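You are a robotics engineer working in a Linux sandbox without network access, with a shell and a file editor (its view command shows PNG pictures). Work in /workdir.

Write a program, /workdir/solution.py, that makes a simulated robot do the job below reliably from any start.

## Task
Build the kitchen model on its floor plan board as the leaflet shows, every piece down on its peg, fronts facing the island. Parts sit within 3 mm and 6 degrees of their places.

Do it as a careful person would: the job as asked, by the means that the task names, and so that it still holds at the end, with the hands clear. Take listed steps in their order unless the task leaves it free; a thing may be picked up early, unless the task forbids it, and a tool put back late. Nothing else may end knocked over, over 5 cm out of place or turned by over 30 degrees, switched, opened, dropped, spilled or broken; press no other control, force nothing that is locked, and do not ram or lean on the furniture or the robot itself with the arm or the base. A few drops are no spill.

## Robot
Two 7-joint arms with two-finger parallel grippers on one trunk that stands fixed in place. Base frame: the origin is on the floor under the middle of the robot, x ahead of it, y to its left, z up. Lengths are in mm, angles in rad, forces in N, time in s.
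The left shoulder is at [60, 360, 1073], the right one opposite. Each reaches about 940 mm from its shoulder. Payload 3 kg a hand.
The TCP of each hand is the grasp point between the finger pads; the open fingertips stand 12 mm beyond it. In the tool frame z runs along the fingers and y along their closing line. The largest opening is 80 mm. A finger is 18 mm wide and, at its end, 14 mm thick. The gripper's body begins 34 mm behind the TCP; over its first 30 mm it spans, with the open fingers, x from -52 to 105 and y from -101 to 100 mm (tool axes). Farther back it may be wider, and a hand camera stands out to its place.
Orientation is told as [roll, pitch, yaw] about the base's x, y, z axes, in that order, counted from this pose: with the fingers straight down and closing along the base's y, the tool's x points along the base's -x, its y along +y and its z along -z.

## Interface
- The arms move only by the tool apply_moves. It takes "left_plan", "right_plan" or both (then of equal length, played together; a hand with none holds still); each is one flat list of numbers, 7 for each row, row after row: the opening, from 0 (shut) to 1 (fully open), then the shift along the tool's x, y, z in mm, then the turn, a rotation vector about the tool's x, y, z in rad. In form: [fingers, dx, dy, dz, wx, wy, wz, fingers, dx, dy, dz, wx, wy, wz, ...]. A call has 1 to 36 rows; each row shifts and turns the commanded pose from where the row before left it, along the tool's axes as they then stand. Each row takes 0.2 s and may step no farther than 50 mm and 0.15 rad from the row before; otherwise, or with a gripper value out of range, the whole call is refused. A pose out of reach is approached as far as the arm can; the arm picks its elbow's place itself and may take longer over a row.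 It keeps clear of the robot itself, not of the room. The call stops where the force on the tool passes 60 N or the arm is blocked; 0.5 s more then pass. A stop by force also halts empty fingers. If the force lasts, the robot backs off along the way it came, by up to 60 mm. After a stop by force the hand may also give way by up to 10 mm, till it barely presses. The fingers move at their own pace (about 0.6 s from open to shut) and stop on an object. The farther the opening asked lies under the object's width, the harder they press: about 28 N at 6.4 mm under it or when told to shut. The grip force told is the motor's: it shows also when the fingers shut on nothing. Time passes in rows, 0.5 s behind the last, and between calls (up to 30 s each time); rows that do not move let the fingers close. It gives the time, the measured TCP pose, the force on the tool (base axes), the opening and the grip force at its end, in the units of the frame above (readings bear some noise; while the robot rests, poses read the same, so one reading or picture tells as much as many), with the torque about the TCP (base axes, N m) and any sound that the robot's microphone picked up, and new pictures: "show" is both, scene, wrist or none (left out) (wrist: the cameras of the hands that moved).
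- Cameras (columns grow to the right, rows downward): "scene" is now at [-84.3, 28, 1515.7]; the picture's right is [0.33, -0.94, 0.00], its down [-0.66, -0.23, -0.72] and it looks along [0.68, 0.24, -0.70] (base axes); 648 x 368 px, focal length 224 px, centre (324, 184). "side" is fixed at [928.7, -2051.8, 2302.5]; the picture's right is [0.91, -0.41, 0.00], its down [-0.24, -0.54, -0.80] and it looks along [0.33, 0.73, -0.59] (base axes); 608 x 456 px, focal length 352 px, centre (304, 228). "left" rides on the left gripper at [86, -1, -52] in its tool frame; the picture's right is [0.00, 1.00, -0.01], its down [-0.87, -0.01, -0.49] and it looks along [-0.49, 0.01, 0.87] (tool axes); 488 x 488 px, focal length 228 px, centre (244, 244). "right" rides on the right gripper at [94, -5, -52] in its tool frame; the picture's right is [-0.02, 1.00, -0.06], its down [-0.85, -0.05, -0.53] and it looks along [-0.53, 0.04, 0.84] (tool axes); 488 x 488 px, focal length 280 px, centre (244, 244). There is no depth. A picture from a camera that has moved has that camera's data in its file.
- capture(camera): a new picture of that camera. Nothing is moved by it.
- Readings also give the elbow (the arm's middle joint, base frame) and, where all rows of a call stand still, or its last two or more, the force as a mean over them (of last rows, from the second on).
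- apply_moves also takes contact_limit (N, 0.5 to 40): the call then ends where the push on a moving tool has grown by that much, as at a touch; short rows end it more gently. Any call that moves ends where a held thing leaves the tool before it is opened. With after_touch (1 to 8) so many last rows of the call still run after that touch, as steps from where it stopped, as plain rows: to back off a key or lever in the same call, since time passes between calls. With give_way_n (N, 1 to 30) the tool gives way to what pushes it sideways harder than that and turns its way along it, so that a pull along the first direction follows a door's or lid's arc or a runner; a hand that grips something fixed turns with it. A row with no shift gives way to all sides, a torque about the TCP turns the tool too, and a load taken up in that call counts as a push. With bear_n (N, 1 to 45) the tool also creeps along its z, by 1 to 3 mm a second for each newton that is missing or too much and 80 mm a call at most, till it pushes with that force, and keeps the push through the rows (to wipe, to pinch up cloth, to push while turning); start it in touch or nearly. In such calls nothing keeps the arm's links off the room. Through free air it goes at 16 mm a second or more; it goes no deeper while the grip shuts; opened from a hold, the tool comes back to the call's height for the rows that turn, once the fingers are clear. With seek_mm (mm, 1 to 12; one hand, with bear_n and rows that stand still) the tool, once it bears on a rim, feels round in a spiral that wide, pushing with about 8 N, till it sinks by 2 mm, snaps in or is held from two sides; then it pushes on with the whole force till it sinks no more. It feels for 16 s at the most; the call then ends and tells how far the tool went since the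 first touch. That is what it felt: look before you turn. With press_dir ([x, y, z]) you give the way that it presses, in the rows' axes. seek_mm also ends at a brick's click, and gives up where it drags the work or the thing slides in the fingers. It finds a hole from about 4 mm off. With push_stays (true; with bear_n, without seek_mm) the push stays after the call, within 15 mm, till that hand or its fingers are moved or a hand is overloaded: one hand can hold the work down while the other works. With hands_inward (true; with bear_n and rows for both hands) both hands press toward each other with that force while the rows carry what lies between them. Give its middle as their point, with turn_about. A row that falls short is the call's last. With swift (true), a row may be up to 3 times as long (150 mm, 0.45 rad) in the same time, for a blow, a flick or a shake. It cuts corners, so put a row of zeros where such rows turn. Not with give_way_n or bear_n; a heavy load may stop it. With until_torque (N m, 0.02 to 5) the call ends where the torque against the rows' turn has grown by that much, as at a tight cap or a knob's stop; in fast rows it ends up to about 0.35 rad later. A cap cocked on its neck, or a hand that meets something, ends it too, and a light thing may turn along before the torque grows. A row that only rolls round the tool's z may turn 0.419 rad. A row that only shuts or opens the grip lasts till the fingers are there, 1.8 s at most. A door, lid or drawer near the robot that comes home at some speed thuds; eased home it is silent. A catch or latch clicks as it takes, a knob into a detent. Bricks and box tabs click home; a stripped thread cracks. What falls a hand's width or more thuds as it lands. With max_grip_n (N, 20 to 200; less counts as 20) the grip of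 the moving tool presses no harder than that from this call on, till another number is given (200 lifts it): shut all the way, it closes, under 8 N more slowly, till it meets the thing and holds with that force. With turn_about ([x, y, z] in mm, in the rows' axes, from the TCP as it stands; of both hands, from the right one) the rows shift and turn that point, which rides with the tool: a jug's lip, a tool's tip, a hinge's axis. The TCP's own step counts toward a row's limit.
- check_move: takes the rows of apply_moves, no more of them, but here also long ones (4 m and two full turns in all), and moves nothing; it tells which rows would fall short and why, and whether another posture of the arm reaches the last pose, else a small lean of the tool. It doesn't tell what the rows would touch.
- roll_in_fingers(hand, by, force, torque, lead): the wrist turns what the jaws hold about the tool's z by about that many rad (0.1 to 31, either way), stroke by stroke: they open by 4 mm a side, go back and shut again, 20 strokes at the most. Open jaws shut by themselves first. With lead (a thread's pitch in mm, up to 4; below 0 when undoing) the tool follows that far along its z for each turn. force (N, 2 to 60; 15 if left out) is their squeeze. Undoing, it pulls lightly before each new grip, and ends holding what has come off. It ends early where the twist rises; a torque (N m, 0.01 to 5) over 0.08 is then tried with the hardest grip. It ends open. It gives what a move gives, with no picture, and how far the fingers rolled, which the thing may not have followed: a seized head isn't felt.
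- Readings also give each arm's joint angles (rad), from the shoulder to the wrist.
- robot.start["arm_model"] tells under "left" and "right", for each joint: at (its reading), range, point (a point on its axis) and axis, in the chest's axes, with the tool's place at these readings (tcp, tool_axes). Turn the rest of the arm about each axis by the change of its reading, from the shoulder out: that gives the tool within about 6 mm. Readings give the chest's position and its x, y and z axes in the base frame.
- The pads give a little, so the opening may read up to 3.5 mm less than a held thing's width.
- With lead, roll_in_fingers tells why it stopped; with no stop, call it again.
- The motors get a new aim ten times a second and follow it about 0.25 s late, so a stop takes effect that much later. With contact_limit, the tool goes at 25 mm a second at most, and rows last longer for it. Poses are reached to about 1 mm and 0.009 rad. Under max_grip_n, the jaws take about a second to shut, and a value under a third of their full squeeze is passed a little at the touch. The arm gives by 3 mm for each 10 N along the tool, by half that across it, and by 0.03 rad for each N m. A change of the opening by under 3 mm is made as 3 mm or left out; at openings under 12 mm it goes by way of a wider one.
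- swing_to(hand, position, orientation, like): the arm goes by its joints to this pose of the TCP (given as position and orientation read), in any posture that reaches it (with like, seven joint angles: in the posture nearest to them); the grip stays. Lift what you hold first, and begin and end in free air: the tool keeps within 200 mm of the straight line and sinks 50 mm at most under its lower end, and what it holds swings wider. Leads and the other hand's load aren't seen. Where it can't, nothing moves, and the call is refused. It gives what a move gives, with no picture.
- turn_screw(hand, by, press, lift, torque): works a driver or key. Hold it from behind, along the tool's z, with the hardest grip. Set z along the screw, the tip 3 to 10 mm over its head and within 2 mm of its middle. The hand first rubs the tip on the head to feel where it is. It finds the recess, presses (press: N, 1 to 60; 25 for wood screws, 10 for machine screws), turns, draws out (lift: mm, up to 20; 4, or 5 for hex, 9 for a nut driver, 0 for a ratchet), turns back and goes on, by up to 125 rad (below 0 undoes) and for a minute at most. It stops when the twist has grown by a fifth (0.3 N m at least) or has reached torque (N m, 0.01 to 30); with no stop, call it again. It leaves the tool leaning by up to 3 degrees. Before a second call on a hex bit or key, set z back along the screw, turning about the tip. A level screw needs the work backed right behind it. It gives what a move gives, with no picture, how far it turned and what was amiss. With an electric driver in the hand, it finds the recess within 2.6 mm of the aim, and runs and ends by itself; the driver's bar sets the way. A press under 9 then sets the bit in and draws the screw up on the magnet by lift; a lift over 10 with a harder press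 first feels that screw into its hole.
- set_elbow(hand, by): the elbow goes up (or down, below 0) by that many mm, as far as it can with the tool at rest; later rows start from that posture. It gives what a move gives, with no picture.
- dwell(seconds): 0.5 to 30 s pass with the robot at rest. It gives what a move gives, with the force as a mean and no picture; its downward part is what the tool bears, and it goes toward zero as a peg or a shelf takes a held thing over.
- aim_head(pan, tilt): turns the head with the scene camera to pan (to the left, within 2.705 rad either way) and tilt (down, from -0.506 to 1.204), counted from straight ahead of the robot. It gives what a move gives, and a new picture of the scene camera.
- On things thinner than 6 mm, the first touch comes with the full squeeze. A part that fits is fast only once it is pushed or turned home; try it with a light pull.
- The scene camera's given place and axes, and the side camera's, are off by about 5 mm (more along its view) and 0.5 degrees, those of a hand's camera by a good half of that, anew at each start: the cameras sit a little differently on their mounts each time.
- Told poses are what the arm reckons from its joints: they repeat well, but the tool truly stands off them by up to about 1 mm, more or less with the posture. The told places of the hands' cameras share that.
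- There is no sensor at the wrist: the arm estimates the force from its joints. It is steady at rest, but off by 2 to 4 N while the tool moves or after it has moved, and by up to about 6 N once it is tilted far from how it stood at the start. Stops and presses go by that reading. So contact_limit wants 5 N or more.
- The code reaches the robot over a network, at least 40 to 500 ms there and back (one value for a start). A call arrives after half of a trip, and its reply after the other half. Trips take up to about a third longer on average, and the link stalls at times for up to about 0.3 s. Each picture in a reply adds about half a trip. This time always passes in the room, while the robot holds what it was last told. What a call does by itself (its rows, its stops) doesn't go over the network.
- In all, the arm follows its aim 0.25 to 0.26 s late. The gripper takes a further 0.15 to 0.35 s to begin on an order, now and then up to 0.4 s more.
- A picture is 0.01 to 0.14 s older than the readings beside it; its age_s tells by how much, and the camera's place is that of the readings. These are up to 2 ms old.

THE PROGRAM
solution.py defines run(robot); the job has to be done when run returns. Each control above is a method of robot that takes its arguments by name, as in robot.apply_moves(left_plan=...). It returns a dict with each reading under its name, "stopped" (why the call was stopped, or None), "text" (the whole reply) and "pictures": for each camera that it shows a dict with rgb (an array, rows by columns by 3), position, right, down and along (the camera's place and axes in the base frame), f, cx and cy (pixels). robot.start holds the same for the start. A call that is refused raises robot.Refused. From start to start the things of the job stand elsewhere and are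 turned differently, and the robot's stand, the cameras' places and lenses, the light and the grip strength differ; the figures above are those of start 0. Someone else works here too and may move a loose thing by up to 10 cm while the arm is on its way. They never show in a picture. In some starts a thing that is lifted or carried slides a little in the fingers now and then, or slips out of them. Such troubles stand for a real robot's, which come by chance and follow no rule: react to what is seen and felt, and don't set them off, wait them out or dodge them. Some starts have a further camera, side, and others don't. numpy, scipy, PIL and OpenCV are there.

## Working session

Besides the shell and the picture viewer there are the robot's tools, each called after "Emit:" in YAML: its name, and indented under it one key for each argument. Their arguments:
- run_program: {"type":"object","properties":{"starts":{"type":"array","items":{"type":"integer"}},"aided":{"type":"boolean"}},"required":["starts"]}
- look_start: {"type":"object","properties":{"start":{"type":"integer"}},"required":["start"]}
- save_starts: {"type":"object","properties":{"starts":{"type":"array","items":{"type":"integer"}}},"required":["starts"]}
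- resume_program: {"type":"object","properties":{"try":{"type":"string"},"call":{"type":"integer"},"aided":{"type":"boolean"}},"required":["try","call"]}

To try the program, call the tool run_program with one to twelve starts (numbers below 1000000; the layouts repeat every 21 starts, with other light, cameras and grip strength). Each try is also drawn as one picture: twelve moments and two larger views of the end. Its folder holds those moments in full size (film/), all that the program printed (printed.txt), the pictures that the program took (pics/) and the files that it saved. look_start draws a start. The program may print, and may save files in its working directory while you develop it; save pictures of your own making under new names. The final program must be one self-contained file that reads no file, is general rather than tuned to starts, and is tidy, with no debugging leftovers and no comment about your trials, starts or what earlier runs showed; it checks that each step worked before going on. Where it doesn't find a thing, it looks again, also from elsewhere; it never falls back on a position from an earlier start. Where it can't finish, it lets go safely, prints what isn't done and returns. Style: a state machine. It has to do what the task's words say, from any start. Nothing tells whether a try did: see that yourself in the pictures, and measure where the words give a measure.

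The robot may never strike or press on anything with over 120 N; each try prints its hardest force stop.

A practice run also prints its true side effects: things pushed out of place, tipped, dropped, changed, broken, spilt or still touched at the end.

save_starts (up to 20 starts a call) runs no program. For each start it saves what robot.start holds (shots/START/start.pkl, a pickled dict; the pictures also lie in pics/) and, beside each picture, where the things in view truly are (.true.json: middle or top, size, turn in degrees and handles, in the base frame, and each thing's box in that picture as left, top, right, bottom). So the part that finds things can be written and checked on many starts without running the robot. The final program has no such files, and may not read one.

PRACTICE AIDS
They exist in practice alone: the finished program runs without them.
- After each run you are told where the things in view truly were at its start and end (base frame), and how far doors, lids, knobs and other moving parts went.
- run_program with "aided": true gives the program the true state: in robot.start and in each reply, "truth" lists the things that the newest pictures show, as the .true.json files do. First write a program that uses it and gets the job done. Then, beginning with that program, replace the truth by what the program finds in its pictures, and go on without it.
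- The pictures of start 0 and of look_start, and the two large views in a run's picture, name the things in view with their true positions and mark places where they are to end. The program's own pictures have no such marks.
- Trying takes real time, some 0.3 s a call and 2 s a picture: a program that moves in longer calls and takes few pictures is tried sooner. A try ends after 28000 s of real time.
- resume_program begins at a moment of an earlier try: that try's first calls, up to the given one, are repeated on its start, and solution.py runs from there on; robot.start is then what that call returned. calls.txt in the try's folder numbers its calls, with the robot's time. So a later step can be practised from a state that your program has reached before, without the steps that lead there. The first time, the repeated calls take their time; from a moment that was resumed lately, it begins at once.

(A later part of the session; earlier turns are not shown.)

```bash
cd /workdir/dev && ls && wc -l *_*.py && cat build.sh ed.py
```

```text
base.py
build.sh
collect.py
crops.py
ds.py
ed.py
exp1.py
exp2.py
expbase.py
faces.py
final.py
fitboard.py
hv.py
ik1.py
lay.py
ld.py
leaf.py
lib.py
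mos.py
old_hunt.py
ortho0.py
par.sh
pf.py
rl.py
seg.sh
sm.py
src
t1.py
t10.py
t10b.py
t11.py
t12.py
t13.py
t2.py
t3.py
t4.py
t5.py
t6.py
t7.py
t8.py
t9.py
tr.py
viz.py
119 old_hunt.py
#!/bin/sh
cd /workdir/dev; cat src/*.py > lib.py
grep -v '#DEV$' lib.py > final.py
case "$1" in dev) cp lib.py ../solution.py;; final) cp final.py ../solution.py;; esac
python3 -c "import lib" && (python3 -m pyflakes final.py 2>/dev/null || true)
def sub(p,*pairs):
    p='/workdir/dev/src/'+p;s=open(p).read()
    for a,b in zip(pairs[::2],pairs[1::2]):
        assert s.count(a)==1,(p,s.count(a),a)
        s=s.replace(a,b)
    open(p,'w').write(s)
def cut(p,a,b,new):
    """replace from marker a up to (not incl.) marker b (None = end)"""
    p='/workdir/dev/src/'+p;s=open(p).read();assert s.count(a)==1,(p,s.count(a),a)
    i=s.index(a);j=len(s) if b is None else s.index(b,i+1)
    open(p,'w').write(s[:i]+new+s[j:])
```

```bash
cd /workdir/dev && cat 00_head.py 01_dev.py 10_shapes.py 15_model.py
```

```text
cat: 00_head.py: No such file or directory
cat: 01_dev.py: No such file or directory
cat: 10_shapes.py: No such file or directory
cat: 15_model.py: No such file or directory
```

```bash
cd /workdir/dev/src && wc -l * && cat 00_head.py 01_dev.py 10_shapes.py
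```

```text
   194 00_head.py
    37 01_dev.py
   147 10_shapes.py
   127 15_model.py
   276 20_edges.py
   114 30_find.py
   160 35_hunt.py
   323 40_arm.py
   130 50_grips.py
    88 60_scene.py
   194 62_lookout.py
   247 65_plan.py
   364 70_job.py
  2401 total
"""Builds the kitchen model on its floor plan board, in the order of the leaflet."""
import collections
import copy
import dataclasses
import enum
import itertools

import cv2
import numpy as np
from scipy import ndimage
from scipy.optimize import linear_sum_assignment
from scipy.spatial.transform import Rotation

HANDS = ("left", "right")
UP = np.array([0.0, 0.0, 1.0])
FINGERS_DOWN = np.diag([-1.0, 1.0, -1.0])


# ---------------------------------------------------------------- poses and boxes

def unit(v):
    v = np.asarray(v, float)
    return v / np.maximum(np.linalg.norm(v, axis=-1, keepdims=True), 1e-9)


def rot(vector):
    """Rotation matrix of a rotation vector."""
    return cv2.Rodrigues(np.array(vector, float))[0]


def rot_z(angle):
    c, s = np.cos(angle), np.sin(angle)
    return np.array([[c, -s, 0.0], [s, c, 0.0], [0.0, 0.0, 1.0]])


def rotvec(R):
    return Rotation.from_matrix(R).as_rotvec()


def pose(position=(0, 0, 0), R=None):
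    T = np.eye(4)
    T[:3, 3] = position
    if R is not None:
        T[:3, :3] = R
    return T


def inv(T):
    return pose(-T[:3, :3].T @ T[:3, 3], T[:3, :3].T)


def apply(T, points):
    return np.asarray(points, float) @ T[:3, :3].T + T[:3, 3]


def shifted(T, by):
    return pose(by) @ T


def nudged(T, step, pivot=None):
    """T shifted by step[:3] and turned by step[3:] about the pivot, all in outer axes."""
    R = rot(step[3:])
    pivot = T[:3, 3] if pivot is None else pivot
    return pose(R @ (T[:3, 3] - pivot) + pivot + step[:3], R @ T[:3, :3])


def yaw_of(T):
    return np.arctan2(T[1, 0], T[0, 0])


def wrap(angle):
    return (angle + np.pi) % (2 * np.pi) - np.pi


def apart(A, B):
    """Distance and angle between two poses."""
    cosine = (np.sum(A[:3, :3] * B[:3, :3]) - 1) / 2
    return np.linalg.norm(A[:3, 3] - B[:3, 3]), np.arccos(np.clip(cosine, -1, 1))


def between(A, B, share):
    R = A[:3, :3] @ rot(share * rotvec(A[:3, :3].T @ B[:3, :3]))
    return pose(A[:3, 3] + share * (B[:3, 3] - A[:3, 3]), R)


def nearest_on(path, T):
    """The pose of a path that lies nearest to T."""
    options = []
    for A, B in zip(path, path[1:]):
        step = B[:3, 3] - A[:3, 3]
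        options.append(between(A, B, np.clip((T[:3, 3] - A[:3, 3]) @ step / (step @ step + 1e-9), 0, 1)))
    return min(options, key=lambda option: apart(option, T)[0])


def ramp(value, none, full):
    return np.clip((value - none) / (full - none), 0, 1)


CORNER_SIGNS = np.array(list(itertools.product((-1.0, 1.0), repeat=3)))


class Boxes:
    """A set of oriented boxes: centres, axes (as columns) and half sizes."""

    def __init__(self, centres=(), axes=(), halves=()):
        self.centres = np.reshape(centres, (-1, 3))
        self.axes = np.reshape(axes, (-1, 3, 3))
        self.halves = np.reshape(halves, (-1, 3))

    @staticmethod
    def spanning(*spans):
        """Boxes from (x0, x1, y0, y1, z0, z1) spans."""
        spans = np.reshape(np.array(spans, float), (-1, 3, 2))
        return Boxes(spans.mean(2), [np.eye(3)] * len(spans), np.abs(spans[..., 1] - spans[..., 0]) / 2)

    @staticmethod
    def union(sets):
        sets = [Boxes()] + list(sets)
        return Boxes(*(np.concatenate([getattr(b, k) for b in sets]) for k in ("centres", "axes", "halves")))

    def __len__(self):
        return len(self.centres)

    def __add__(self, other):
        return Boxes.union([self, other])

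    def __getitem__(self, which):
        return Boxes(self.centres[which], self.axes[which], self.halves[which])

    def at(self, T):
        return Boxes(apply(T, self.centres), T[:3, :3] @ self.axes, self.halves)

    def scaled(self, factor):
        return Boxes(self.centres * factor, self.axes, self.halves * factor)

    def at_each(self, poses):
        """Copies of the boxes at each of the poses, pose after pose."""
        R = poses[:, None, :3, :3]
        return Boxes((R @ self.centres[..., None])[..., 0] + poses[:, None, :3, 3], R @ self.axes,
                     np.tile(self.halves, (len(poses), 1)))

    def grown(self, by):
        return Boxes(self.centres, self.axes, self.halves + by)

    def corners(self):
        return self.centres[:, None] + (CORNER_SIGNS * self.halves[:, None]) @ self.axes.transpose(0, 2, 1)

    def extents(self):
        return (np.abs(self.axes) @ self.halves[..., None])[..., 0]

    def top(self):
        return np.max(self.centres[:, 2] + self.extents()[:, 2])

    def bottom(self):
        return np.min(self.centres[:, 2] - self.extents()[:, 2])

    def hide(self, eye, points):
        """Which points lie behind one of the boxes, seen from the eye."""
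        if not len(self) or not len(points):
            return np.zeros(len(points), bool)
        rays = points - eye
        towards = self.centres - eye
        along = np.clip(towards @ rays.T / np.sum(rays * rays, 1), 0, 1)
        miss = np.sum(towards ** 2, 1)[:, None] - 2 * along * (towards @ rays.T) + along ** 2 * np.sum(rays * rays, 1)
        box, ray = np.nonzero(miss < np.sum(self.halves ** 2, 1)[:, None])
        start = -np.einsum("ni,nij->nj", towards[box], self.axes[box])
        slope = 1 / (np.einsum("ni,nij->nj", rays[ray], self.axes[box]) + 1e-9)
        a, b = (-self.halves[box] - start) * slope, (self.halves[box] - start) * slope
        enter, leave = np.minimum(a, b).max(1), np.maximum(a, b).min(1)
        hidden = np.zeros(len(points), bool)
        hidden[ray[(enter < leave) & (enter < 1) & (leave > 0)]] = True
        return hidden

    def distances(self, points):
        """How far each point is from the nearest box."""
        local = np.einsum("pbi,bij->pbj", points[:, None] - self.centres, self.axes)
        return np.linalg.norm(np.maximum(np.abs(local) - self.halves, 0), axis=2).min(1, initial=1e3)

    def gaps(self, other, far=60.0):
        """For each pair of boxes a lower bound of the distance, at most `far`; below 0 they overlap."""
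        offset = other.centres[None] - self.centres[:, None]
        gaps = (np.abs(offset) - self.extents()[:, None] - other.extents()[None]).max(2, initial=-1e9)
        i, j = np.nonzero(gaps < far)
        if len(i):
            A, B = self.axes[i].transpose(0, 2, 1), other.axes[j].transpose(0, 2, 1)
            crossed = np.cross(A[:, :, None], B[:, None]).reshape(-1, 9, 3) + 1e-4 * A[:, :1]
            lines = np.concatenate([A, B, unit(crossed), unit(offset[i, j] + 1e-4)[:, None]], 1)
            reach = (np.abs(lines @ self.axes[i]) @ self.halves[i][..., None]
                     + np.abs(lines @ other.axes[j]) @ other.halves[j][..., None])
            gaps[i, j] = np.maximum(gaps[i, j], (np.abs(lines @ offset[i, j][..., None]) - reach).max((1, 2)))
        return np.minimum(gaps, far)

    def gap(self, other, far=60.0):
        return self.gaps(other, far).min(initial=far)
import sys, time, pickle  #DEV
np.set_printoptions(precision=2, suppress=True, linewidth=200)  #DEV
LOG = [sys.stdout]; SPY = [None]  #DEV
def log(*a):  #DEV
    print(*[np.round(x, 3) if isinstance(x, (float, np.floating)) or (isinstance(x, tuple) and x and isinstance(x[0], float)) else x for x in a], file=LOG[0], flush=True)  #DEV
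def six(T):  #DEV
    return np.concatenate([T[:3, 3], np.degrees(rotvec(T[:3, :3]))])  #DEV
TRUE_NAMES={"corner block":"corner","narrow cabinet block":"narrow cabinet","drawer block":"drawers","dishwasher block":"dishwasher","sink block":"sink","wide cabinet block":"wide cabinet","microwave block":"microwave","fridge block":"fridge","oven block":"oven","pantry block":"pantry","cupboard wall block":"wall","island block":"island","model island slab":"slab","hob block":"hob","model bowl piece":"bowl","model stool piece":"stool","peg rest":"rest","floor plan board":"board"}  #DEV
class Spy:  #DEV
    def __init__(s, r): s.r = r; s.T = {}; s.now = []; s.n = 0; s.file = open('shots.pkl', 'wb'); s.note(r.start); pickle.dump({k: v for k, v in r.start.items() if k != 'pictures'}, s.file)  #DEV
    def note(s, rep):  #DEV
        if rep.get('pictures'): s.now = rep.get('truth', [])  #DEV
        for t in rep.get('truth', []) if rep.get('pictures') else []:  #DEV
            n = TRUE_NAMES.get(t['name'])  #DEV
            if n and n != 'stool':  #DEV
                o = s.T.get(n); s.T[n] = t  #DEV
                if o and (np.linalg.norm(np.subtract(o['centre'], t['centre'])) > 2.5 or abs(o['tilt'] - t['tilt']) > 3): log('  TRUE moved', n, o['centre'], '->', t['centre'], o['yaw'], '->', t['yaw'], 'tilt', t['tilt'])  #DEV
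    def __getattr__(s, k):  #DEV
        v = getattr(s.r, k)  #DEV
        if k in ('start', 'Refused'): return v  #DEV
        def f(**kw):  #DEV
            s.n += 1; rep = v(**kw); s.note(rep); s.cam = kw.get('camera'); return rep  #DEV
        return f  #DEV
def spy(robot):  #DEV
    LOG[0] = open('log.txt', 'w'); SPY[0] = Spy(robot); return SPY[0]  #DEV
def record(scene, shot):  #DEV
    s = SPY[0]  #DEV
    if s: log('  pic', s.n, s.cam); pickle.dump(dict(n=s.n, cam=s.cam, told=shot.told, f=shot.f, centre=shot.centre, mount=shot.mount.copy(), tool=shot.tool, blockers=shot.blockers.__dict__, truth=s.now, scene=scene and dict(table=scene.table, scale=scene.scale, leaflet=scene.leaflet, poses=dict(scene.poses), seated=list(scene.seated))), s.file); s.file.flush()  #DEV
def compare(scene, names):  #DEV
    s = SPY[0]  #DEV
    for n in names if s else ():  #DEV
        ts = [t for t in s.now if TRUE_NAMES.get(t['name']) == 'stool'] if n in STOOLS else [s.T[n]] if n in s.T else []  #DEV
        if ts and n in scene.poses:  #DEV
            c = scene.middle(n); t = min(ts, key=lambda t: np.linalg.norm(c - t['centre'])); m = turns_alike(n)  #DEV
            log('  ERR' if t in s.now else '  err(old)', n, (c - t['centre']).round(1), 'yaw', round(np.degrees(wrap((yaw_of(scene.poses[n]) - np.radians(t['yaw'])) * m) / m) * (m < 3), 1), 'tilt', round(np.degrees(np.arccos(min(1, scene.poses[n][2, 2]))), 1), t['tilt'])  #DEV
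def report():  #DEV
    log('cpu', time.process_time())  #DEV


# ---------------------------------------------------------------- shapes

def rectangle(width, depth, x=0.0, y=0.0):
    return np.array([[-1, -1], [1, -1], [1, 1], [-1, 1]]) * [width / 2, depth / 2] + [x, y]


def circle(radius, x=0.0, y=0.0, sides=16):
    angles = np.arange(sides) * 2 * np.pi / sides
    return radius * np.stack([np.cos(angles), np.sin(angles)], 1) + [x, y]


def lifted(polygon, height):
    return np.column_stack([polygon, np.full(len(polygon), float(height))])


def spread_over(corners, step):
    """Points spread over a flat convex face."""
    if len(corners) > 4:
        middle = corners.mean(0)
        return np.concatenate([[middle], 0.7 * corners[::2] + 0.3 * middle, 0.4 * corners[1::2] + 0.6 * middle])
    a, b, c, d = corners
    across, upward = (max(1, round(np.linalg.norm(side) / step)) for side in (b - a, d - a))
    return np.array([(1 - v) * (a + u * (b - a)) + v * (d + u * (c - d))
                     for u in (np.arange(across) + 0.5) / across for v in (np.arange(upward) + 0.5) / upward])


class Shape:
    """A rigid thing: edges, skin and marks to find it by, and boxes to keep clear of."""

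    def __init__(self, spacing=3.0):
        self.spacing = spacing
        self.boxes, self.cores = Boxes(), Boxes()
        self.samples = np.zeros((0, 6, 3))      # point, tangent, two face normals, two ways into those faces
        self.tones = np.zeros(0, "U5")
        self.skin, self.skin_tones = np.zeros((0, 2, 3)), np.zeros(0, "U5")     # point and normal
        self.marks = None                       # points of a printed face, its normal, and which points are light
        self.key = None                         # the box and tone of its most telling part
        self.hull = np.zeros((0, 3))

    @property
    def middle(self):
        return (self.hull.min(0) + self.hull.max(0)) / 2

    @property
    def size(self):
        return np.ptp(self.hull, axis=0)

    def scaled(self, factor):
        other = copy.copy(self)
        other.boxes, other.cores, other.hull = self.boxes.scaled(factor), self.cores.scaled(factor), self.hull * factor
        other.samples, other.skin = self.samples.copy(), self.skin.copy()
        other.samples[:, 0] *= factor
        other.skin[:, 0] *= factor
        other.marks = self.marks and (self.marks[0] * factor, *self.marks[1:])
        other.key = self.key and (self.key[0].scaled(factor), self.key[1])
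        return other

    def resting(self, R, position):
        """The pose with that orientation whose lowest point is at the position's height, its middle above it."""
        offset = R @ self.middle
        offset[2] = (self.hull @ R[2]).min()
        return pose(position - offset, R)

    def edge(self, a, b, faces, tone):
        """Adds an edge between two faces (normal, middle); a face with a zero normal never counts."""
        faces = sorted(faces, key=lambda face: not face[0].any())
        count = max(1, int(round(np.linalg.norm(b - a) / self.spacing)))
        tangent = unit(b - a)
        ways = [unit(middle - a - tangent * (tangent @ (middle - a))) for _, middle in faces]
        rows = [[a + (b - a) * (i + 0.5) / count, tangent, faces[0][0], faces[1][0], *ways] for i in range(count)]
        self.samples = np.concatenate([self.samples, rows])
        self.tones = np.concatenate([self.tones, [tone] * count])

    def cover(self, points, normal, tone):
        self.skin = np.concatenate([self.skin, [[point, normal] for point in points]])
        self.skin_tones = np.concatenate([self.skin_tones, [tone] * len(points)])

    def prism(self, polygon, z0, z1, tone=None, joined=(0, 0, 0), upper=None):
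        """Adds an upright convex prism. Its face towards `joined` lies against a part of another tone."""
        low, high = lifted(polygon, z0), lifted(polygon if upper is None else upper, z1)
        (x0, y0, _), (x1, y1, _) = np.minimum(low, high).min(0), np.maximum(low, high).max(0)
        box = Boxes.spanning((x0, x1, y0, y1, z0, z1))
        self.boxes += box
        self.hull = np.concatenate([self.hull, low, high])
        inner = np.minimum(np.ptp(low, axis=0), np.ptp(high, axis=0)) / 2 * (1 if len(low) == 4 else 0.7)
        self.cores += Boxes(box.centres, box.axes, [inner[0] - 0.3, inner[1] - 0.3, (z1 - z0) / 2 - 0.1])
        if not tone:
            return self
        quads = np.stack([low, np.roll(low, -1, 0), np.roll(high, -1, 0), high], 1)
        faces = []
        for corners in (*quads, low[::-1], high):
            normal = unit(np.cross(corners[1] - corners[0], corners[-1] - corners[0]))
            shown = normal @ joined < 0.9
            faces.append((normal * shown, corners.mean(0)))
            if shown and tone != "steel":
                self.cover(spread_over(corners, 3 * self.spacing), normal, tone)
        for i, (a, b, c, d) in enumerate(quads):
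            self.edge(a, b, (faces[i], faces[-2]), tone)
            self.edge(d, c, (faces[i], faces[-1]), tone)
            self.edge(a, d, (faces[i], faces[(i - 1) % len(quads)]), tone)
        if tone not in ("plain", "steel") and self.key is None:
            self.key = box, tone
        return self

    def printed(self, polygon, height, tone="line"):
        """Adds the rim of a patch, or a thin dark line around it, on a level face."""
        ring = lifted(polygon, height)
        for a, b in zip(ring, np.roll(ring, -1, 0)):
            self.edge(a, b, ((UP, ring.mean(0)), (0 * UP, ring.mean(0))), tone)
        if tone != "line" and len(ring) == 4:
            self.cover(0.5 * ring + 0.5 * ring.mean(0), UP, tone)
        return self

    def fronted(self, patches, top):
        """Adds a front's pattern. Each patch (x, width, z0, z1) turns dark to light, or light to dark again."""
        half = self.size[0] / 2 - 2
        x, z = (v.ravel() for v in np.meshgrid(np.arange(-half, half + 0.1, 1.0), np.arange(3, top - 2, 1.0)))
        light = sum((np.abs(x - at) <= width / 2) & (z >= z0) & (z <= z1) for at, width, z0, z1 in patches) % 2
        self.marks = np.column_stack([x, np.full(len(x), self.hull[:, 1].min()), z]), np.array([0, -1.0, 0]), light
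        near = np.linalg.norm(self.skin[:, None, 0] - self.marks[0][light > 0], axis=2).min(1) < 2
        self.skin, self.skin_tones = self.skin[~near], self.skin_tones[~near]
        return self

    def outline(self, eye):
        """Samples with exactly one of their faces turned to the eye: points, tangents, inward ways, tones."""
        facing = np.einsum("nfi,ni->nf", self.samples[:, 2:4], unit(eye - self.samples[:, 0]))
        first = facing[:, 0] > 0
        bare = ~self.samples[:, 3].any(1)
        pick = (first != (facing[:, 1] > 0)) & ~(bare & (facing[:, 0] < 0.1))
        rows = self.samples[pick]
        return rows[:, 0], rows[:, 1], np.where(first[pick, None], rows[:, 4], rows[:, 5]), self.tones[pick]


def hand_boxes(gap):
    """The gripper in its tool frame, without the camera: two fingertips, two finger roots, then the body."""
    half = gap / 2
    fingers = [(-9, 9, side * half, side * (half + 14.5), -8, 12) for side in (-1, 1)]
    roots = [(-11, 11, side * (half + 7), side * (half + 27), -34, -8) for side in (-1, 1)]
    return Boxes.spanning(*fingers, *roots, (-22, 22, -104, 103, -65, -34), (-30, 30, -106, 103, -125, -65),
                          (-53, -22, -16, 16, -82, -45), (-44, 44, -44, 44, -310, -105), (-72, 0, -76, 76, -158, -112))


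def hand_screen(gap):
    """What the gripper hides from its own camera."""
    return hand_boxes(gap)[:5].grown(2.5)
```

```bash
cd /workdir/dev/src && cat 15_model.py 20_edges.py
```

```text
# ---------------------------------------------------------------- the kit, at its nominal size
# A piece's frame stands on its underside: x along its width, its front towards -y.
# The board's frame has x along the back row and y towards that row.

BOARD_SIZE, BOARD_TOP = (270, 210), 12.0
PEG_INSET, PEG_HEIGHT, PIN_RADIUS = 11.2, 6.5, 2.7
DEPTH, LOW, TALL = 30.0, 46.0, 108.0
TABLE_SIZE, USUAL_HEIGHT = (606, 958), 740.0

CABINETS = {    # width, height, then x, y and turn on the board
    "corner": (32, LOW, -106, 68.5, 0), "narrow cabinet": (38, LOW, -70, 68.5, 0),
    "drawers": (26, LOW, -37, 68.5, 0), "dishwasher": (29, LOW, -107, 38, np.pi / 2),
    "sink": (44, LOW, -107, 0.5, np.pi / 2), "wide cabinet": (54, LOW, -107, -49.5, np.pi / 2),
    "microwave": (30, TALL, -8, 68.5, 0), "fridge": (52, TALL, 34, 68.5, 0),
    "oven": (35, TALL, 78.5, 68.5, 0), "pantry": (25, TALL, 109.5, 68.5, 0)}
SEATS = {name: pose((x, y, BOARD_TOP), rot_z(turn)) for name, (_, _, x, y, turn) in CABINETS.items()}
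SEATS.update({"wall": pose((-73, 92.5, BOARD_TOP)), "island": pose((12, -15.5, BOARD_TOP)),
              "slab": pose((12, -19, BOARD_TOP + 37)), "hob": pose((12, -4.5, BOARD_TOP + 47.5)),
              "bowl": pose((12, -31.7, BOARD_TOP + 47.5)),
              "left stool": pose((-9, -71.5, BOARD_TOP)), "right stool": pose((33, -71.5, BOARD_TOP))})
FOOTPRINTS = {name: (sizes[0], DEPTH) for name, sizes in CABINETS.items()}
FOOTPRINTS.update({"wall": (98, 16), "island": (76, 44)})
STOOLS = ("left stool", "right stool")
ORDER = ("corner", "narrow cabinet", "drawers", "dishwasher", "sink", "wide cabinet", "wall", "microwave", "fridge",
         "oven", "pantry", "island", "slab", "bowl", "hob", *STOOLS)
CARRIERS = {"slab": "island", "bowl": "slab", "hob": "slab"}
FAMILIES = (ORDER[7:11], ("wall",), ("island",), ORDER[:6], ("slab",), ("hob",), ("bowl",), STOOLS, ("rest",))
FRONTS = {      # handles and panels: x, width, lower and upper end
    "narrow cabinet": [(-3.5, 2, 25, 38), (3.5, 2, 25, 38)], "sink": [(-3.5, 2, 25, 38), (3.5, 2, 25, 38)],
    "drawers": [(0, 13, 35, 37), (0, 13, 22, 24), (0, 13, 10, 12)], "dishwasher": [(0, 27, 4.5, 36)],
    "wide cabinet": [(-13, 2, 25, 38), (5, 2, 25, 38), (23, 2, 25, 38)], "pantry": [(8, 2, 42, 64)],
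    "microwave": [(0, 27, 55, 79), (-2.8, 16, 60.5, 74), (9, 4, 60.5, 74)],
    "oven": [(0, 32, 16.5, 81), (0, 22, 51, 66), (0, 22, 23, 37.5)],
    "fridge": [(0, 48, 91, 104), (0, 2, 5, 90.5), (-3.5, 2, 43, 64), (3.5, 2, 43, 64)]}


def peg_outline(name, inset):
    width, depth = FOOTPRINTS[name]
    return apply(SEATS[name], lifted(rectangle(width - inset, depth - inset), 0))[:, :2]


def board_shape():
    shape = Shape(4.0).prism(rectangle(*BOARD_SIZE), 0, BOARD_TOP)
    for name in FOOTPRINTS:
        shape.printed(peg_outline(name, 0.5), BOARD_TOP)
        shape.prism(peg_outline(name, PEG_INSET), BOARD_TOP, BOARD_TOP + (15 if name == "wall" else 5.4), "wood")
    for name in STOOLS:
        shape.printed(circle(9.7, *SEATS[name][:2, 3]), BOARD_TOP)
        shape.prism(circle(PIN_RADIUS, *SEATS[name][:2, 3], sides=8), BOARD_TOP, BOARD_TOP + 5, "wood")
    return shape


def cabinet_shape(name):
    width, height = CABINETS[name][:2]
    outline = rectangle(width, DEPTH)
    if height == TALL:
        shape, top = Shape().prism(outline, 0, TALL, "dark"), TALL
    else:
        top = LOW - 3.5
        shape = Shape().prism(outline, 0, top, "dark", UP).prism(outline, top, LOW, "stone", -UP)
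    return shape.fronted(FRONTS[name], top) if name in FRONTS else shape


def island_shape():
    shape = Shape().prism(rectangle(76, 44), 0, 43, "dark")
    rims = [span for side in (-1, 1) for span in ((27.5 * side, 38 * side, -22, 22, 36, 43),
                                                  (-38, 38, 13.8 * side, 22 * side, 36, 43))]
    shape.boxes = Boxes.spanning((-38, 38, -22, 22, 0, 36.5), *rims)
    return shape


def slab_shape():
    x = np.linspace(-41, 41, 7)
    plate = np.concatenate([np.column_stack([x, -28.5 + 7 * (x / 41) ** 2]),
                            [[41.1, 3], [41, 28.5], [14, 28.6], [-14, 28.6], [-41, 28.5], [-41.1, 3]]])
    return (Shape(2.0).prism(rectangle(54, 26, 0, 3.5), 0, 6).prism(plate, 6, 10.5, "stone")
            .prism(rectangle(35, 12, 0, 14.5), 10.5, 15, "wood").prism(circle(2.5, 0, -12.7, 8), 10.5, 15, "wood"))


def hob_shape():
    shape = Shape(2.5).prism(rectangle(49.4, 23.5), 0, 9, "steel").printed(rectangle(11.6, 18.3), 9, "dark")
    for x, y in itertools.product((-15, 15), (-5, 5)):
        shape.printed(circle(4.7, x, y, 8), 9, "dark")
    shape.key = shape.boxes, "stone"
    return shape


SHAPES = {name: cabinet_shape(name) for name in CABINETS}
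SHAPES.update({
    "wall": Shape(4.0).prism(rectangle(98, 16), 0, TALL, "plain").prism(rectangle(98, 14, 0, -15), 68, TALL, "dark",
                                                                        (0, 1, 0)),
    "island": island_shape(), "slab": slab_shape(), "hob": hob_shape(),
    "bowl": Shape().prism(circle(7.9), 5.8, 14.9, "blue", upper=circle(8.8)).prism(circle(7.4), 0, 5.8, "blue"),
    "rest": Shape(4.0).prism(rectangle(104, 52), 0, 8.5, "wood").prism(rectangle(90, 6), 8.5, 27)})
SHAPES.update(dict.fromkeys(STOOLS, Shape().prism(circle(10), 0, 1.6, "steel", UP)
                            .prism(circle(10), 1.6, 8, "steel", -UP, circle(5)).prism(circle(2.4, sides=8), 8, 29, "steel")
                            .prism(circle(9.9), 29.2, 37.4, "red")))
BOARD = board_shape()
TABLE = Shape(12.0).prism(rectangle(*TABLE_SIZE), -1, 0, "plain")
LEAFLET_PLACE = pose((70, -35, 0))
LEAFLET = Boxes.spanning((0, 160, -440, 0, 0, 325)).at(pose(R=rot([0, 0.52, 0])))
ROOM = Boxes.spanning(      # round the table: the room's wall, and the things on the other tables
    (-1500, 1500, 478, 700, -700, 1500), (-200, 900, -900, -560, -40, 320), (303, 900, -900, 480, -40, 320))


def kit_at(scale):
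    """The shapes of a kit of that size; the wall's wooden rest isn't part of the model."""
    return {name: shape if name == "rest" else shape.scaled(scale) for name, shape in {**SHAPES, "board": BOARD}.items()}


def peg_height(name):
    return 16.0 if name == "wall" else PEG_HEIGHT


def turns_alike(name):
    """In how many turns about its upright axis a piece looks and fits the same."""
    return 24 if name in ("bowl", *STOOLS) else 2 if name in ("corner", "island", "hob", "rest") else 1


def standing_turns(name):
    """The ways a piece can be set down and picked up again, upright first."""
    rolls = {"wall": (0, 180, -90), "slab": (0, 180), "bowl": (0, 80, 180), "rest": (0,)}.get(
        name, (0, 90, 180) if turns_alike(name) > 1 else (0, 90, -90, 180))
    sideways = () if turns_alike(name) > 2 or name in ("slab", "rest", "hob") else (90, -90)[:3 - turns_alike(name)]
    return [rot([np.radians(a), 0, 0]) for a in rolls] + [rot([0, np.radians(a), 0]) for a in sideways]


# ---------------------------------------------------------------- pictures and edge fitting

class Shot:
    """A picture of a hand camera. `mount` is that camera's calibration, shared by all its shots."""

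    def __init__(self, picture, mount, tool, blockers):
        self.rgb, self.mount, self.tool, self.blockers = np.asarray(picture["rgb"]), mount, tool, blockers
        u, _, v = np.linalg.svd(np.array([picture["right"], picture["down"], picture["along"]], float).T)
        self.told = pose(picture["position"], u @ v)
        self.f, self.centre = picture["f"], np.array([picture["cx"] - 0.5, picture["cy"] - 0.5])
        self.white = np.percentile(self.rgb[::8, ::8], 60, axis=(0, 1))
        self._channels, self._likeness = {}, {}
        self.free = self.free_of(Boxes())

    @property
    def camera(self):
        return self.told @ pose(self.mount[:3], rot(self.mount[3:6]))

    @property
    def eye(self):
        return self.camera[:3, 3]

    def project(self, points, camera=None):
        local = apply(inv(self.camera if camera is None else camera), points)
        return self.centre + self.f * local[..., :2] / np.maximum(local[..., 2:], 1e-3)

    def rays(self, pixels):
        local = (np.asarray(pixels, float) - self.centre) / self.f
        return np.concatenate([local, np.ones_like(local[..., :1])], -1) @ self.camera[:3, :3].T

    def on_plane(self, pixels, height):
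        rays = self.rays(pixels)
        return self.eye + rays * (height - self.eye[2]) / np.minimum(rays[..., 2:], -1e-3)

    def frames(self, pixels, border=3):
        return np.all((pixels > border) & (pixels < np.array(self.rgb.shape[1::-1]) - 1 - border), -1)

    def sees(self, points, blockers=Boxes(), border=3):
        seen = self.frames(self.project(points), border)
        seen[seen] = ~(self.blockers + blockers).hide(self.eye, points[seen])
        return seen

    def channel(self, name):
        """The picture as brightness, as colour, or as the likeness to one of the model's tones."""
        if name not in self._channels:
            rgb = self.rgb.astype(np.float32)
            if name == "colour":
                return rgb
            if name == "grey":
                image = rgb.mean(2)
            elif name == "soft":
                image = np.log(cv2.GaussianBlur(rgb, (0, 0), 1.0) + 20)
            else:
                r, g, b = cv2.split(cv2.GaussianBlur(rgb / np.float32(self.white), (0, 0), 0.6))
                image = (r - b) / (r + b + 0.2) if name == "wood" else r - g
            self._channels[name] = image
        return self._channels[name]

    def balance(self, table, blockers):
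        """Takes the table's colour in this picture for white."""
        x, y = np.array(TABLE_SIZE) / 2
        pixels = np.mgrid[4:self.rgb.shape[1]:8, 4:self.rgb.shape[0]:8].reshape(2, -1).T
        points = self.on_plane(pixels, table[2, 3])
        seen = np.all(np.abs(apply(inv(table), points)[:, :2]) < [x, y], 1) & self.sees(points, blockers)
        if seen.sum() > 100:
            self.white = np.percentile(self.rgb[pixels[seen, 1], pixels[seen, 0]], 62, axis=0)
            self._channels, self._likeness = {}, {}
        return self

    def likeness(self, tone):
        """How much each pixel looks like a surface of that tone, from 0 to 1."""
        if tone not in self._likeness:
            r, g, b = cv2.split(cv2.GaussianBlur(np.float32(self.rgb / self.white), (0, 0), 0.7))
            grey = (r + g + b) / 3
            if tone == "stone":
                grain = np.sqrt(np.abs(cv2.cornerMinEigenVal(np.log(grey + 0.25), 5)))
                image = ramp(cv2.GaussianBlur(grain, (0, 0), 1.5), 0.018, 0.04)
            elif tone == "wood":
                image = ramp((r - b) / (r + b + 0.2), 0.08, 0.16) * ramp(r, 0.3, 0.45) * (1 - self.likeness("red"))
            elif tone == "red":
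                image = ramp((r - g) / (r + g + 0.2), 0.2, 0.3)
            elif tone == "blue":
                image = ramp((b - r) / (r + b + 0.2), 0.1, 0.22)
            else:
                image = ramp(grey, 0.65, 0.42) if tone == "dark" else ramp(grey, 0.35, 0.55)
            self._likeness[tone] = image
        return self._likeness[tone]

    def free_of(self, boxes):
        """A mask of the pixels that show neither the hand nor one of the boxes."""
        mask = np.pad(np.ones(np.array(self.rgb.shape[:2]) - 6, np.float32), 3)
        corners = (self.blockers + boxes).corners()
        ahead = apply(inv(self.camera), corners)[..., 2].max(1) > 5
        for outline in np.clip(self.project(corners[ahead]), -2e4, 2e4):
            cv2.fillConvexPoly(mask, cv2.convexHull(np.int32(np.round(outline))), 0)
        return mask


def sample(image, pixels):
    """Bilinear values of an image at an array of pixels."""
    flat = np.clip(pixels, -9, 9999).reshape(-1, 2).astype(np.float32)
    padded = np.concatenate([flat, np.zeros((512 - len(flat) % 512, 2), np.float32)]).reshape(-1, 512, 2)
    values = cv2.remap(image, padded, None, cv2.INTER_LINEAR, borderMode=cv2.BORDER_REPLICATE)
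    return values.reshape((-1,) + image.shape[2:])[:len(flat)].reshape(pixels.shape[:-1] + image.shape[2:])


def edge_response(shot, tone, pixels, normals, offsets):
    """How much the picture looks like the edge of that tone at each offset along the outward normals.

    The offsets step by half a pixel. A response over 1 is a clear edge.
    """
    wide = np.concatenate([offsets[0] + np.arange(-4, 0) / 2, offsets, offsets[-1] + np.arange(1, 5) / 2])
    sideways = (np.arange(-4, 5.0) if tone == "stone" else np.arange(-1, 2.0))[:, None, None, None] * (normals[:, None, ::-1] * [1, -1])
    name = {"dark": "grey", "line": "grey", "wood": "wood", "red": "red"}.get(tone, "colour")
    lines = sample(shot.channel(name), pixels[:, None] + wide[:, None] * normals[:, None] + sideways)
    if tone == "stone":
        busy = np.linalg.norm(lines[:, :, 2:] - lines[:, :, :-2], axis=3).mean(0)
        return (busy[:, 3:-3] - 1.5 * busy[:, 6:]) / (0.04 * lines.mean((0, 2, 3))[:, None] + 2)
    profile = lines.mean(0)
    step = profile[:, 5:-3] - profile[:, 3:-5]
    if tone == "line":
        sides = np.minimum(profile[:, 7:-1], profile[:, 1:-7]) * 0.5 + (profile[:, 7:-1] + profile[:, 1:-7]) * 0.25
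        return (sides - profile[:, 4:-4]) / (0.06 * profile.mean(1, keepdims=True) + 2)
    if tone == "dark":
        inside = ndimage.uniform_filter1d(profile[:, :-8], 3, axis=1)
        return step / (0.08 * profile.max(1, keepdims=True) + 4) * (inside < 0.72 * profile[:, 8:] + 0.1 * step)
    if name == "colour":
        return np.linalg.norm(step, axis=2) / (0.04 * profile.mean((1, 2))[:, None] + 4)
    return -step / 0.035


def find_edges(shot, tone, pixels, normals, reach):
    """Offsets along the normals of the best edges within reach, and which were found at all."""
    offsets = np.arange(-np.ceil(reach * 2) - 1, np.ceil(reach * 2) + 2) / 2
    response = edge_response(shot, tone, pixels, normals, offsets)
    before, here, after = response[:, :-2], response[:, 1:-1], response[:, 2:]
    peaks = (here >= before) & (here > after) & (here > 1)
    merit = peaks * np.sqrt(np.abs(here)) * np.exp(-0.5 * (offsets[1:-1] / reach) ** 2)
    best = np.arange(len(pixels)), merit.argmax(1)
    bend = np.minimum(before[best] - 2 * here[best] + after[best], -1e-6)
    return offsets[1:-1][best[1]] + np.clip(0.25 * (before[best] - after[best]) / bend, -0.25, 0.25), peaks[best]


def outline_in(shot, shape, T, blockers):
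    """The shape's visible edge samples in a shot: own points, tones, pixels and outward normals."""
    eye = apply(inv(T), shot.eye)
    points, tangents, inwards, tones = shape.outline(eye)
    world = apply(T, points)
    seen = shot.sees(world, blockers, 4)
    seen[seen] = ~shape.cores.hide(eye, points[seen])
    points, tones, world = points[seen], tones[seen], world[seen]
    pixels, ahead, inside = shot.project(
        np.array([world, world + tangents[seen] @ T[:3, :3].T, world + inwards[seen] @ T[:3, :3].T]))
    normals = unit((ahead - pixels)[:, ::-1] * [1, -1])
    normals[np.sum(normals * (inside - pixels), 1) > 0] *= -1
    return points, tones, pixels, normals


class Match:
    """The edges of a shape that were found in one shot."""

    def __init__(self, shot, shape, T, blockers, reach):
        points, tones, pixels, normals = outline_in(shot, shape, T, blockers)
        offsets, found = np.zeros(len(points)), np.zeros(len(points), bool)
        for tone in set(tones):
            pick = tones == tone
            offsets[pick], found[pick] = find_edges(shot, tone, pixels[pick], normals[pick], reach)
        self.shot, self.expected = shot, len(points)
        self.points, self.normals, self.offsets = points[found], normals[found], offsets[found]
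        self.targets = np.sum(pixels * normals, 1)[found] + self.offsets

    def errors(self, T, camera=None):
        return np.sum(self.shot.project(apply(T, self.points), camera) * self.normals, 1) - self.targets


def robust_solve(errors, x, spread, width, rounds=3):
    """Gauss-Newton with a redescending loss of that width (px) and a prior of that spread around zero."""
    free = np.flatnonzero(spread)
    x = np.array(x, float)
    now = errors(x)
    slopes = np.array([(errors(x + 1e-3 * spread[i] * np.eye(len(x))[i]) - now) / 1e-3 for i in free]).T
    for _ in range(rounds):
        weights = 2.0 / (1 + (now / width) ** 2) ** 2
        normal = slopes.T @ (slopes * weights[:, None]) + np.eye(len(free))
        step = -np.linalg.solve(normal, slopes.T @ (weights * now) + x[free] / spread[free])
        x[free] += step * spread[free]
        now = now + slopes @ step
    return x


def agreement(shots, shape, T, blockers=Boxes(), slack=1.2):
    """The share of a shape's visible edges that the shots show at that pose, and how many are visible."""
    matches = [Match(shot, shape, T, blockers, slack) for shot in shots]
    expected = sum(m.expected for m in matches)
    return sum(np.sum(np.abs(m.offsets) < slack) for m in matches) / max(expected, 1), expected


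def skin_likeness(shots, shape, T, blockers):
    """How far the shape's visible faces have their tones at that pose, from 0 to 1."""
    values = [[0.5]]
    for shot in shots:
        eye = apply(inv(T), shot.eye)
        points, normals = shape.skin[:, 0], shape.skin[:, 1]
        world = apply(T, points)
        seen = (np.sum(unit(eye - points) * normals, 1) > 0.25) & shot.sees(world, blockers)
        seen[seen] = ~shape.cores.hide(eye, points[seen])
        for tone in set(shape.skin_tones[seen]):
            values.append(sample(shot.likeness(tone), shot.project(world[seen & (shape.skin_tones == tone)])))
    return np.concatenate(values).mean()


def front_likeness(shots, shape, T, blockers):
    """The correlation of the shape's front with the shots, and how well that front is in view (0 to 1)."""
    if shape.marks is None:
        return 0.0, 0.0
    points, normal, light = shape.marks
    world, total, weights = apply(T, points), 0.0, 1e-6
    for shot in shots:
        ray = shot.eye - world.mean(0)
        facing = unit(ray) @ T[:3, :3] @ normal
        if facing > 0.2:
            seen = shot.sees(world, blockers)
            if min(seen[light > 0].mean(), seen[light == 0].mean()) > 0.45:
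                grey = sample(shot.channel("grey"), shot.project(world[seen])) / shot.white.mean()
                weight = (facing * shot.f / np.linalg.norm(ray)) ** 2
                total += weight * np.cov(grey, light[seen])[0, 1] / (np.hypot(grey.std(), 0.02) * light[seen].std())
                weights += weight
    return total / weights, min(1.0, weights / 0.15)


def merit_of(shots, shape, T, blockers):
    """How well the shots show the shape at that pose: about 1 at best, under 0.3 where it isn't."""
    matches = [Match(shot, shape, T, blockers, 2.0) for shot in shots]
    edges = sum(np.exp(-0.5 * m.offsets ** 2).sum() for m in matches) / (sum(m.expected for m in matches) + 8)
    likeness, in_view = front_likeness(shots, shape, T, blockers)
    return edges * ramp(skin_likeness(shots, shape, T, blockers), 0.3, 0.85) * (
        1 + 0.7 * in_view * (min(likeness, 0.8) - 0.5))


def fit_pose(shots, shape, T, blockers, spread, reaches=(6, 3, 1.5), frame=None):
    """Moves a shape onto its edges in the shots.

    spread tells how far it may be off: three shifts along and three turns about the axes of the
    frame, which else stands upright in the shape's middle. What has no spread is held.
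    """
    frame = pose(apply(T, shape.middle)) if frame is None else frame
    own = inv(frame) @ T

    def moved(x):
        return frame @ pose(x[:3], rot(x[3:])) @ own

    x = np.zeros(6)
    for reach in reaches:
        matches = [m for m in (Match(shot, shape, moved(x), blockers, reach) for shot in shots) if len(m.points)]
        if not matches:
            break
        cameras = [m.shot.camera for m in matches]

        def errors(x):
            placed = moved(x)
            return np.concatenate([m.errors(placed, camera) for m, camera in zip(matches, cameras)])

        x = robust_solve(errors, x, np.array(spread, float), max(0.5 * reach, 0.7))
    return moved(x)


def share_in_view(shot, shape, T, blockers):
    """The share of a shape's outline that nothing hides from the shot."""
    return len(outline_in(shot, shape, T, blockers)[0]) / max(1, len(shape.outline(apply(inv(T), shot.eye))[0]))


def slack_of(shot, T, distance=2.0):
    """That distance at the pose, in pixels."""
    return max(1.5, distance * shot.f / np.linalg.norm(shot.eye - T[:3, 3]))
```

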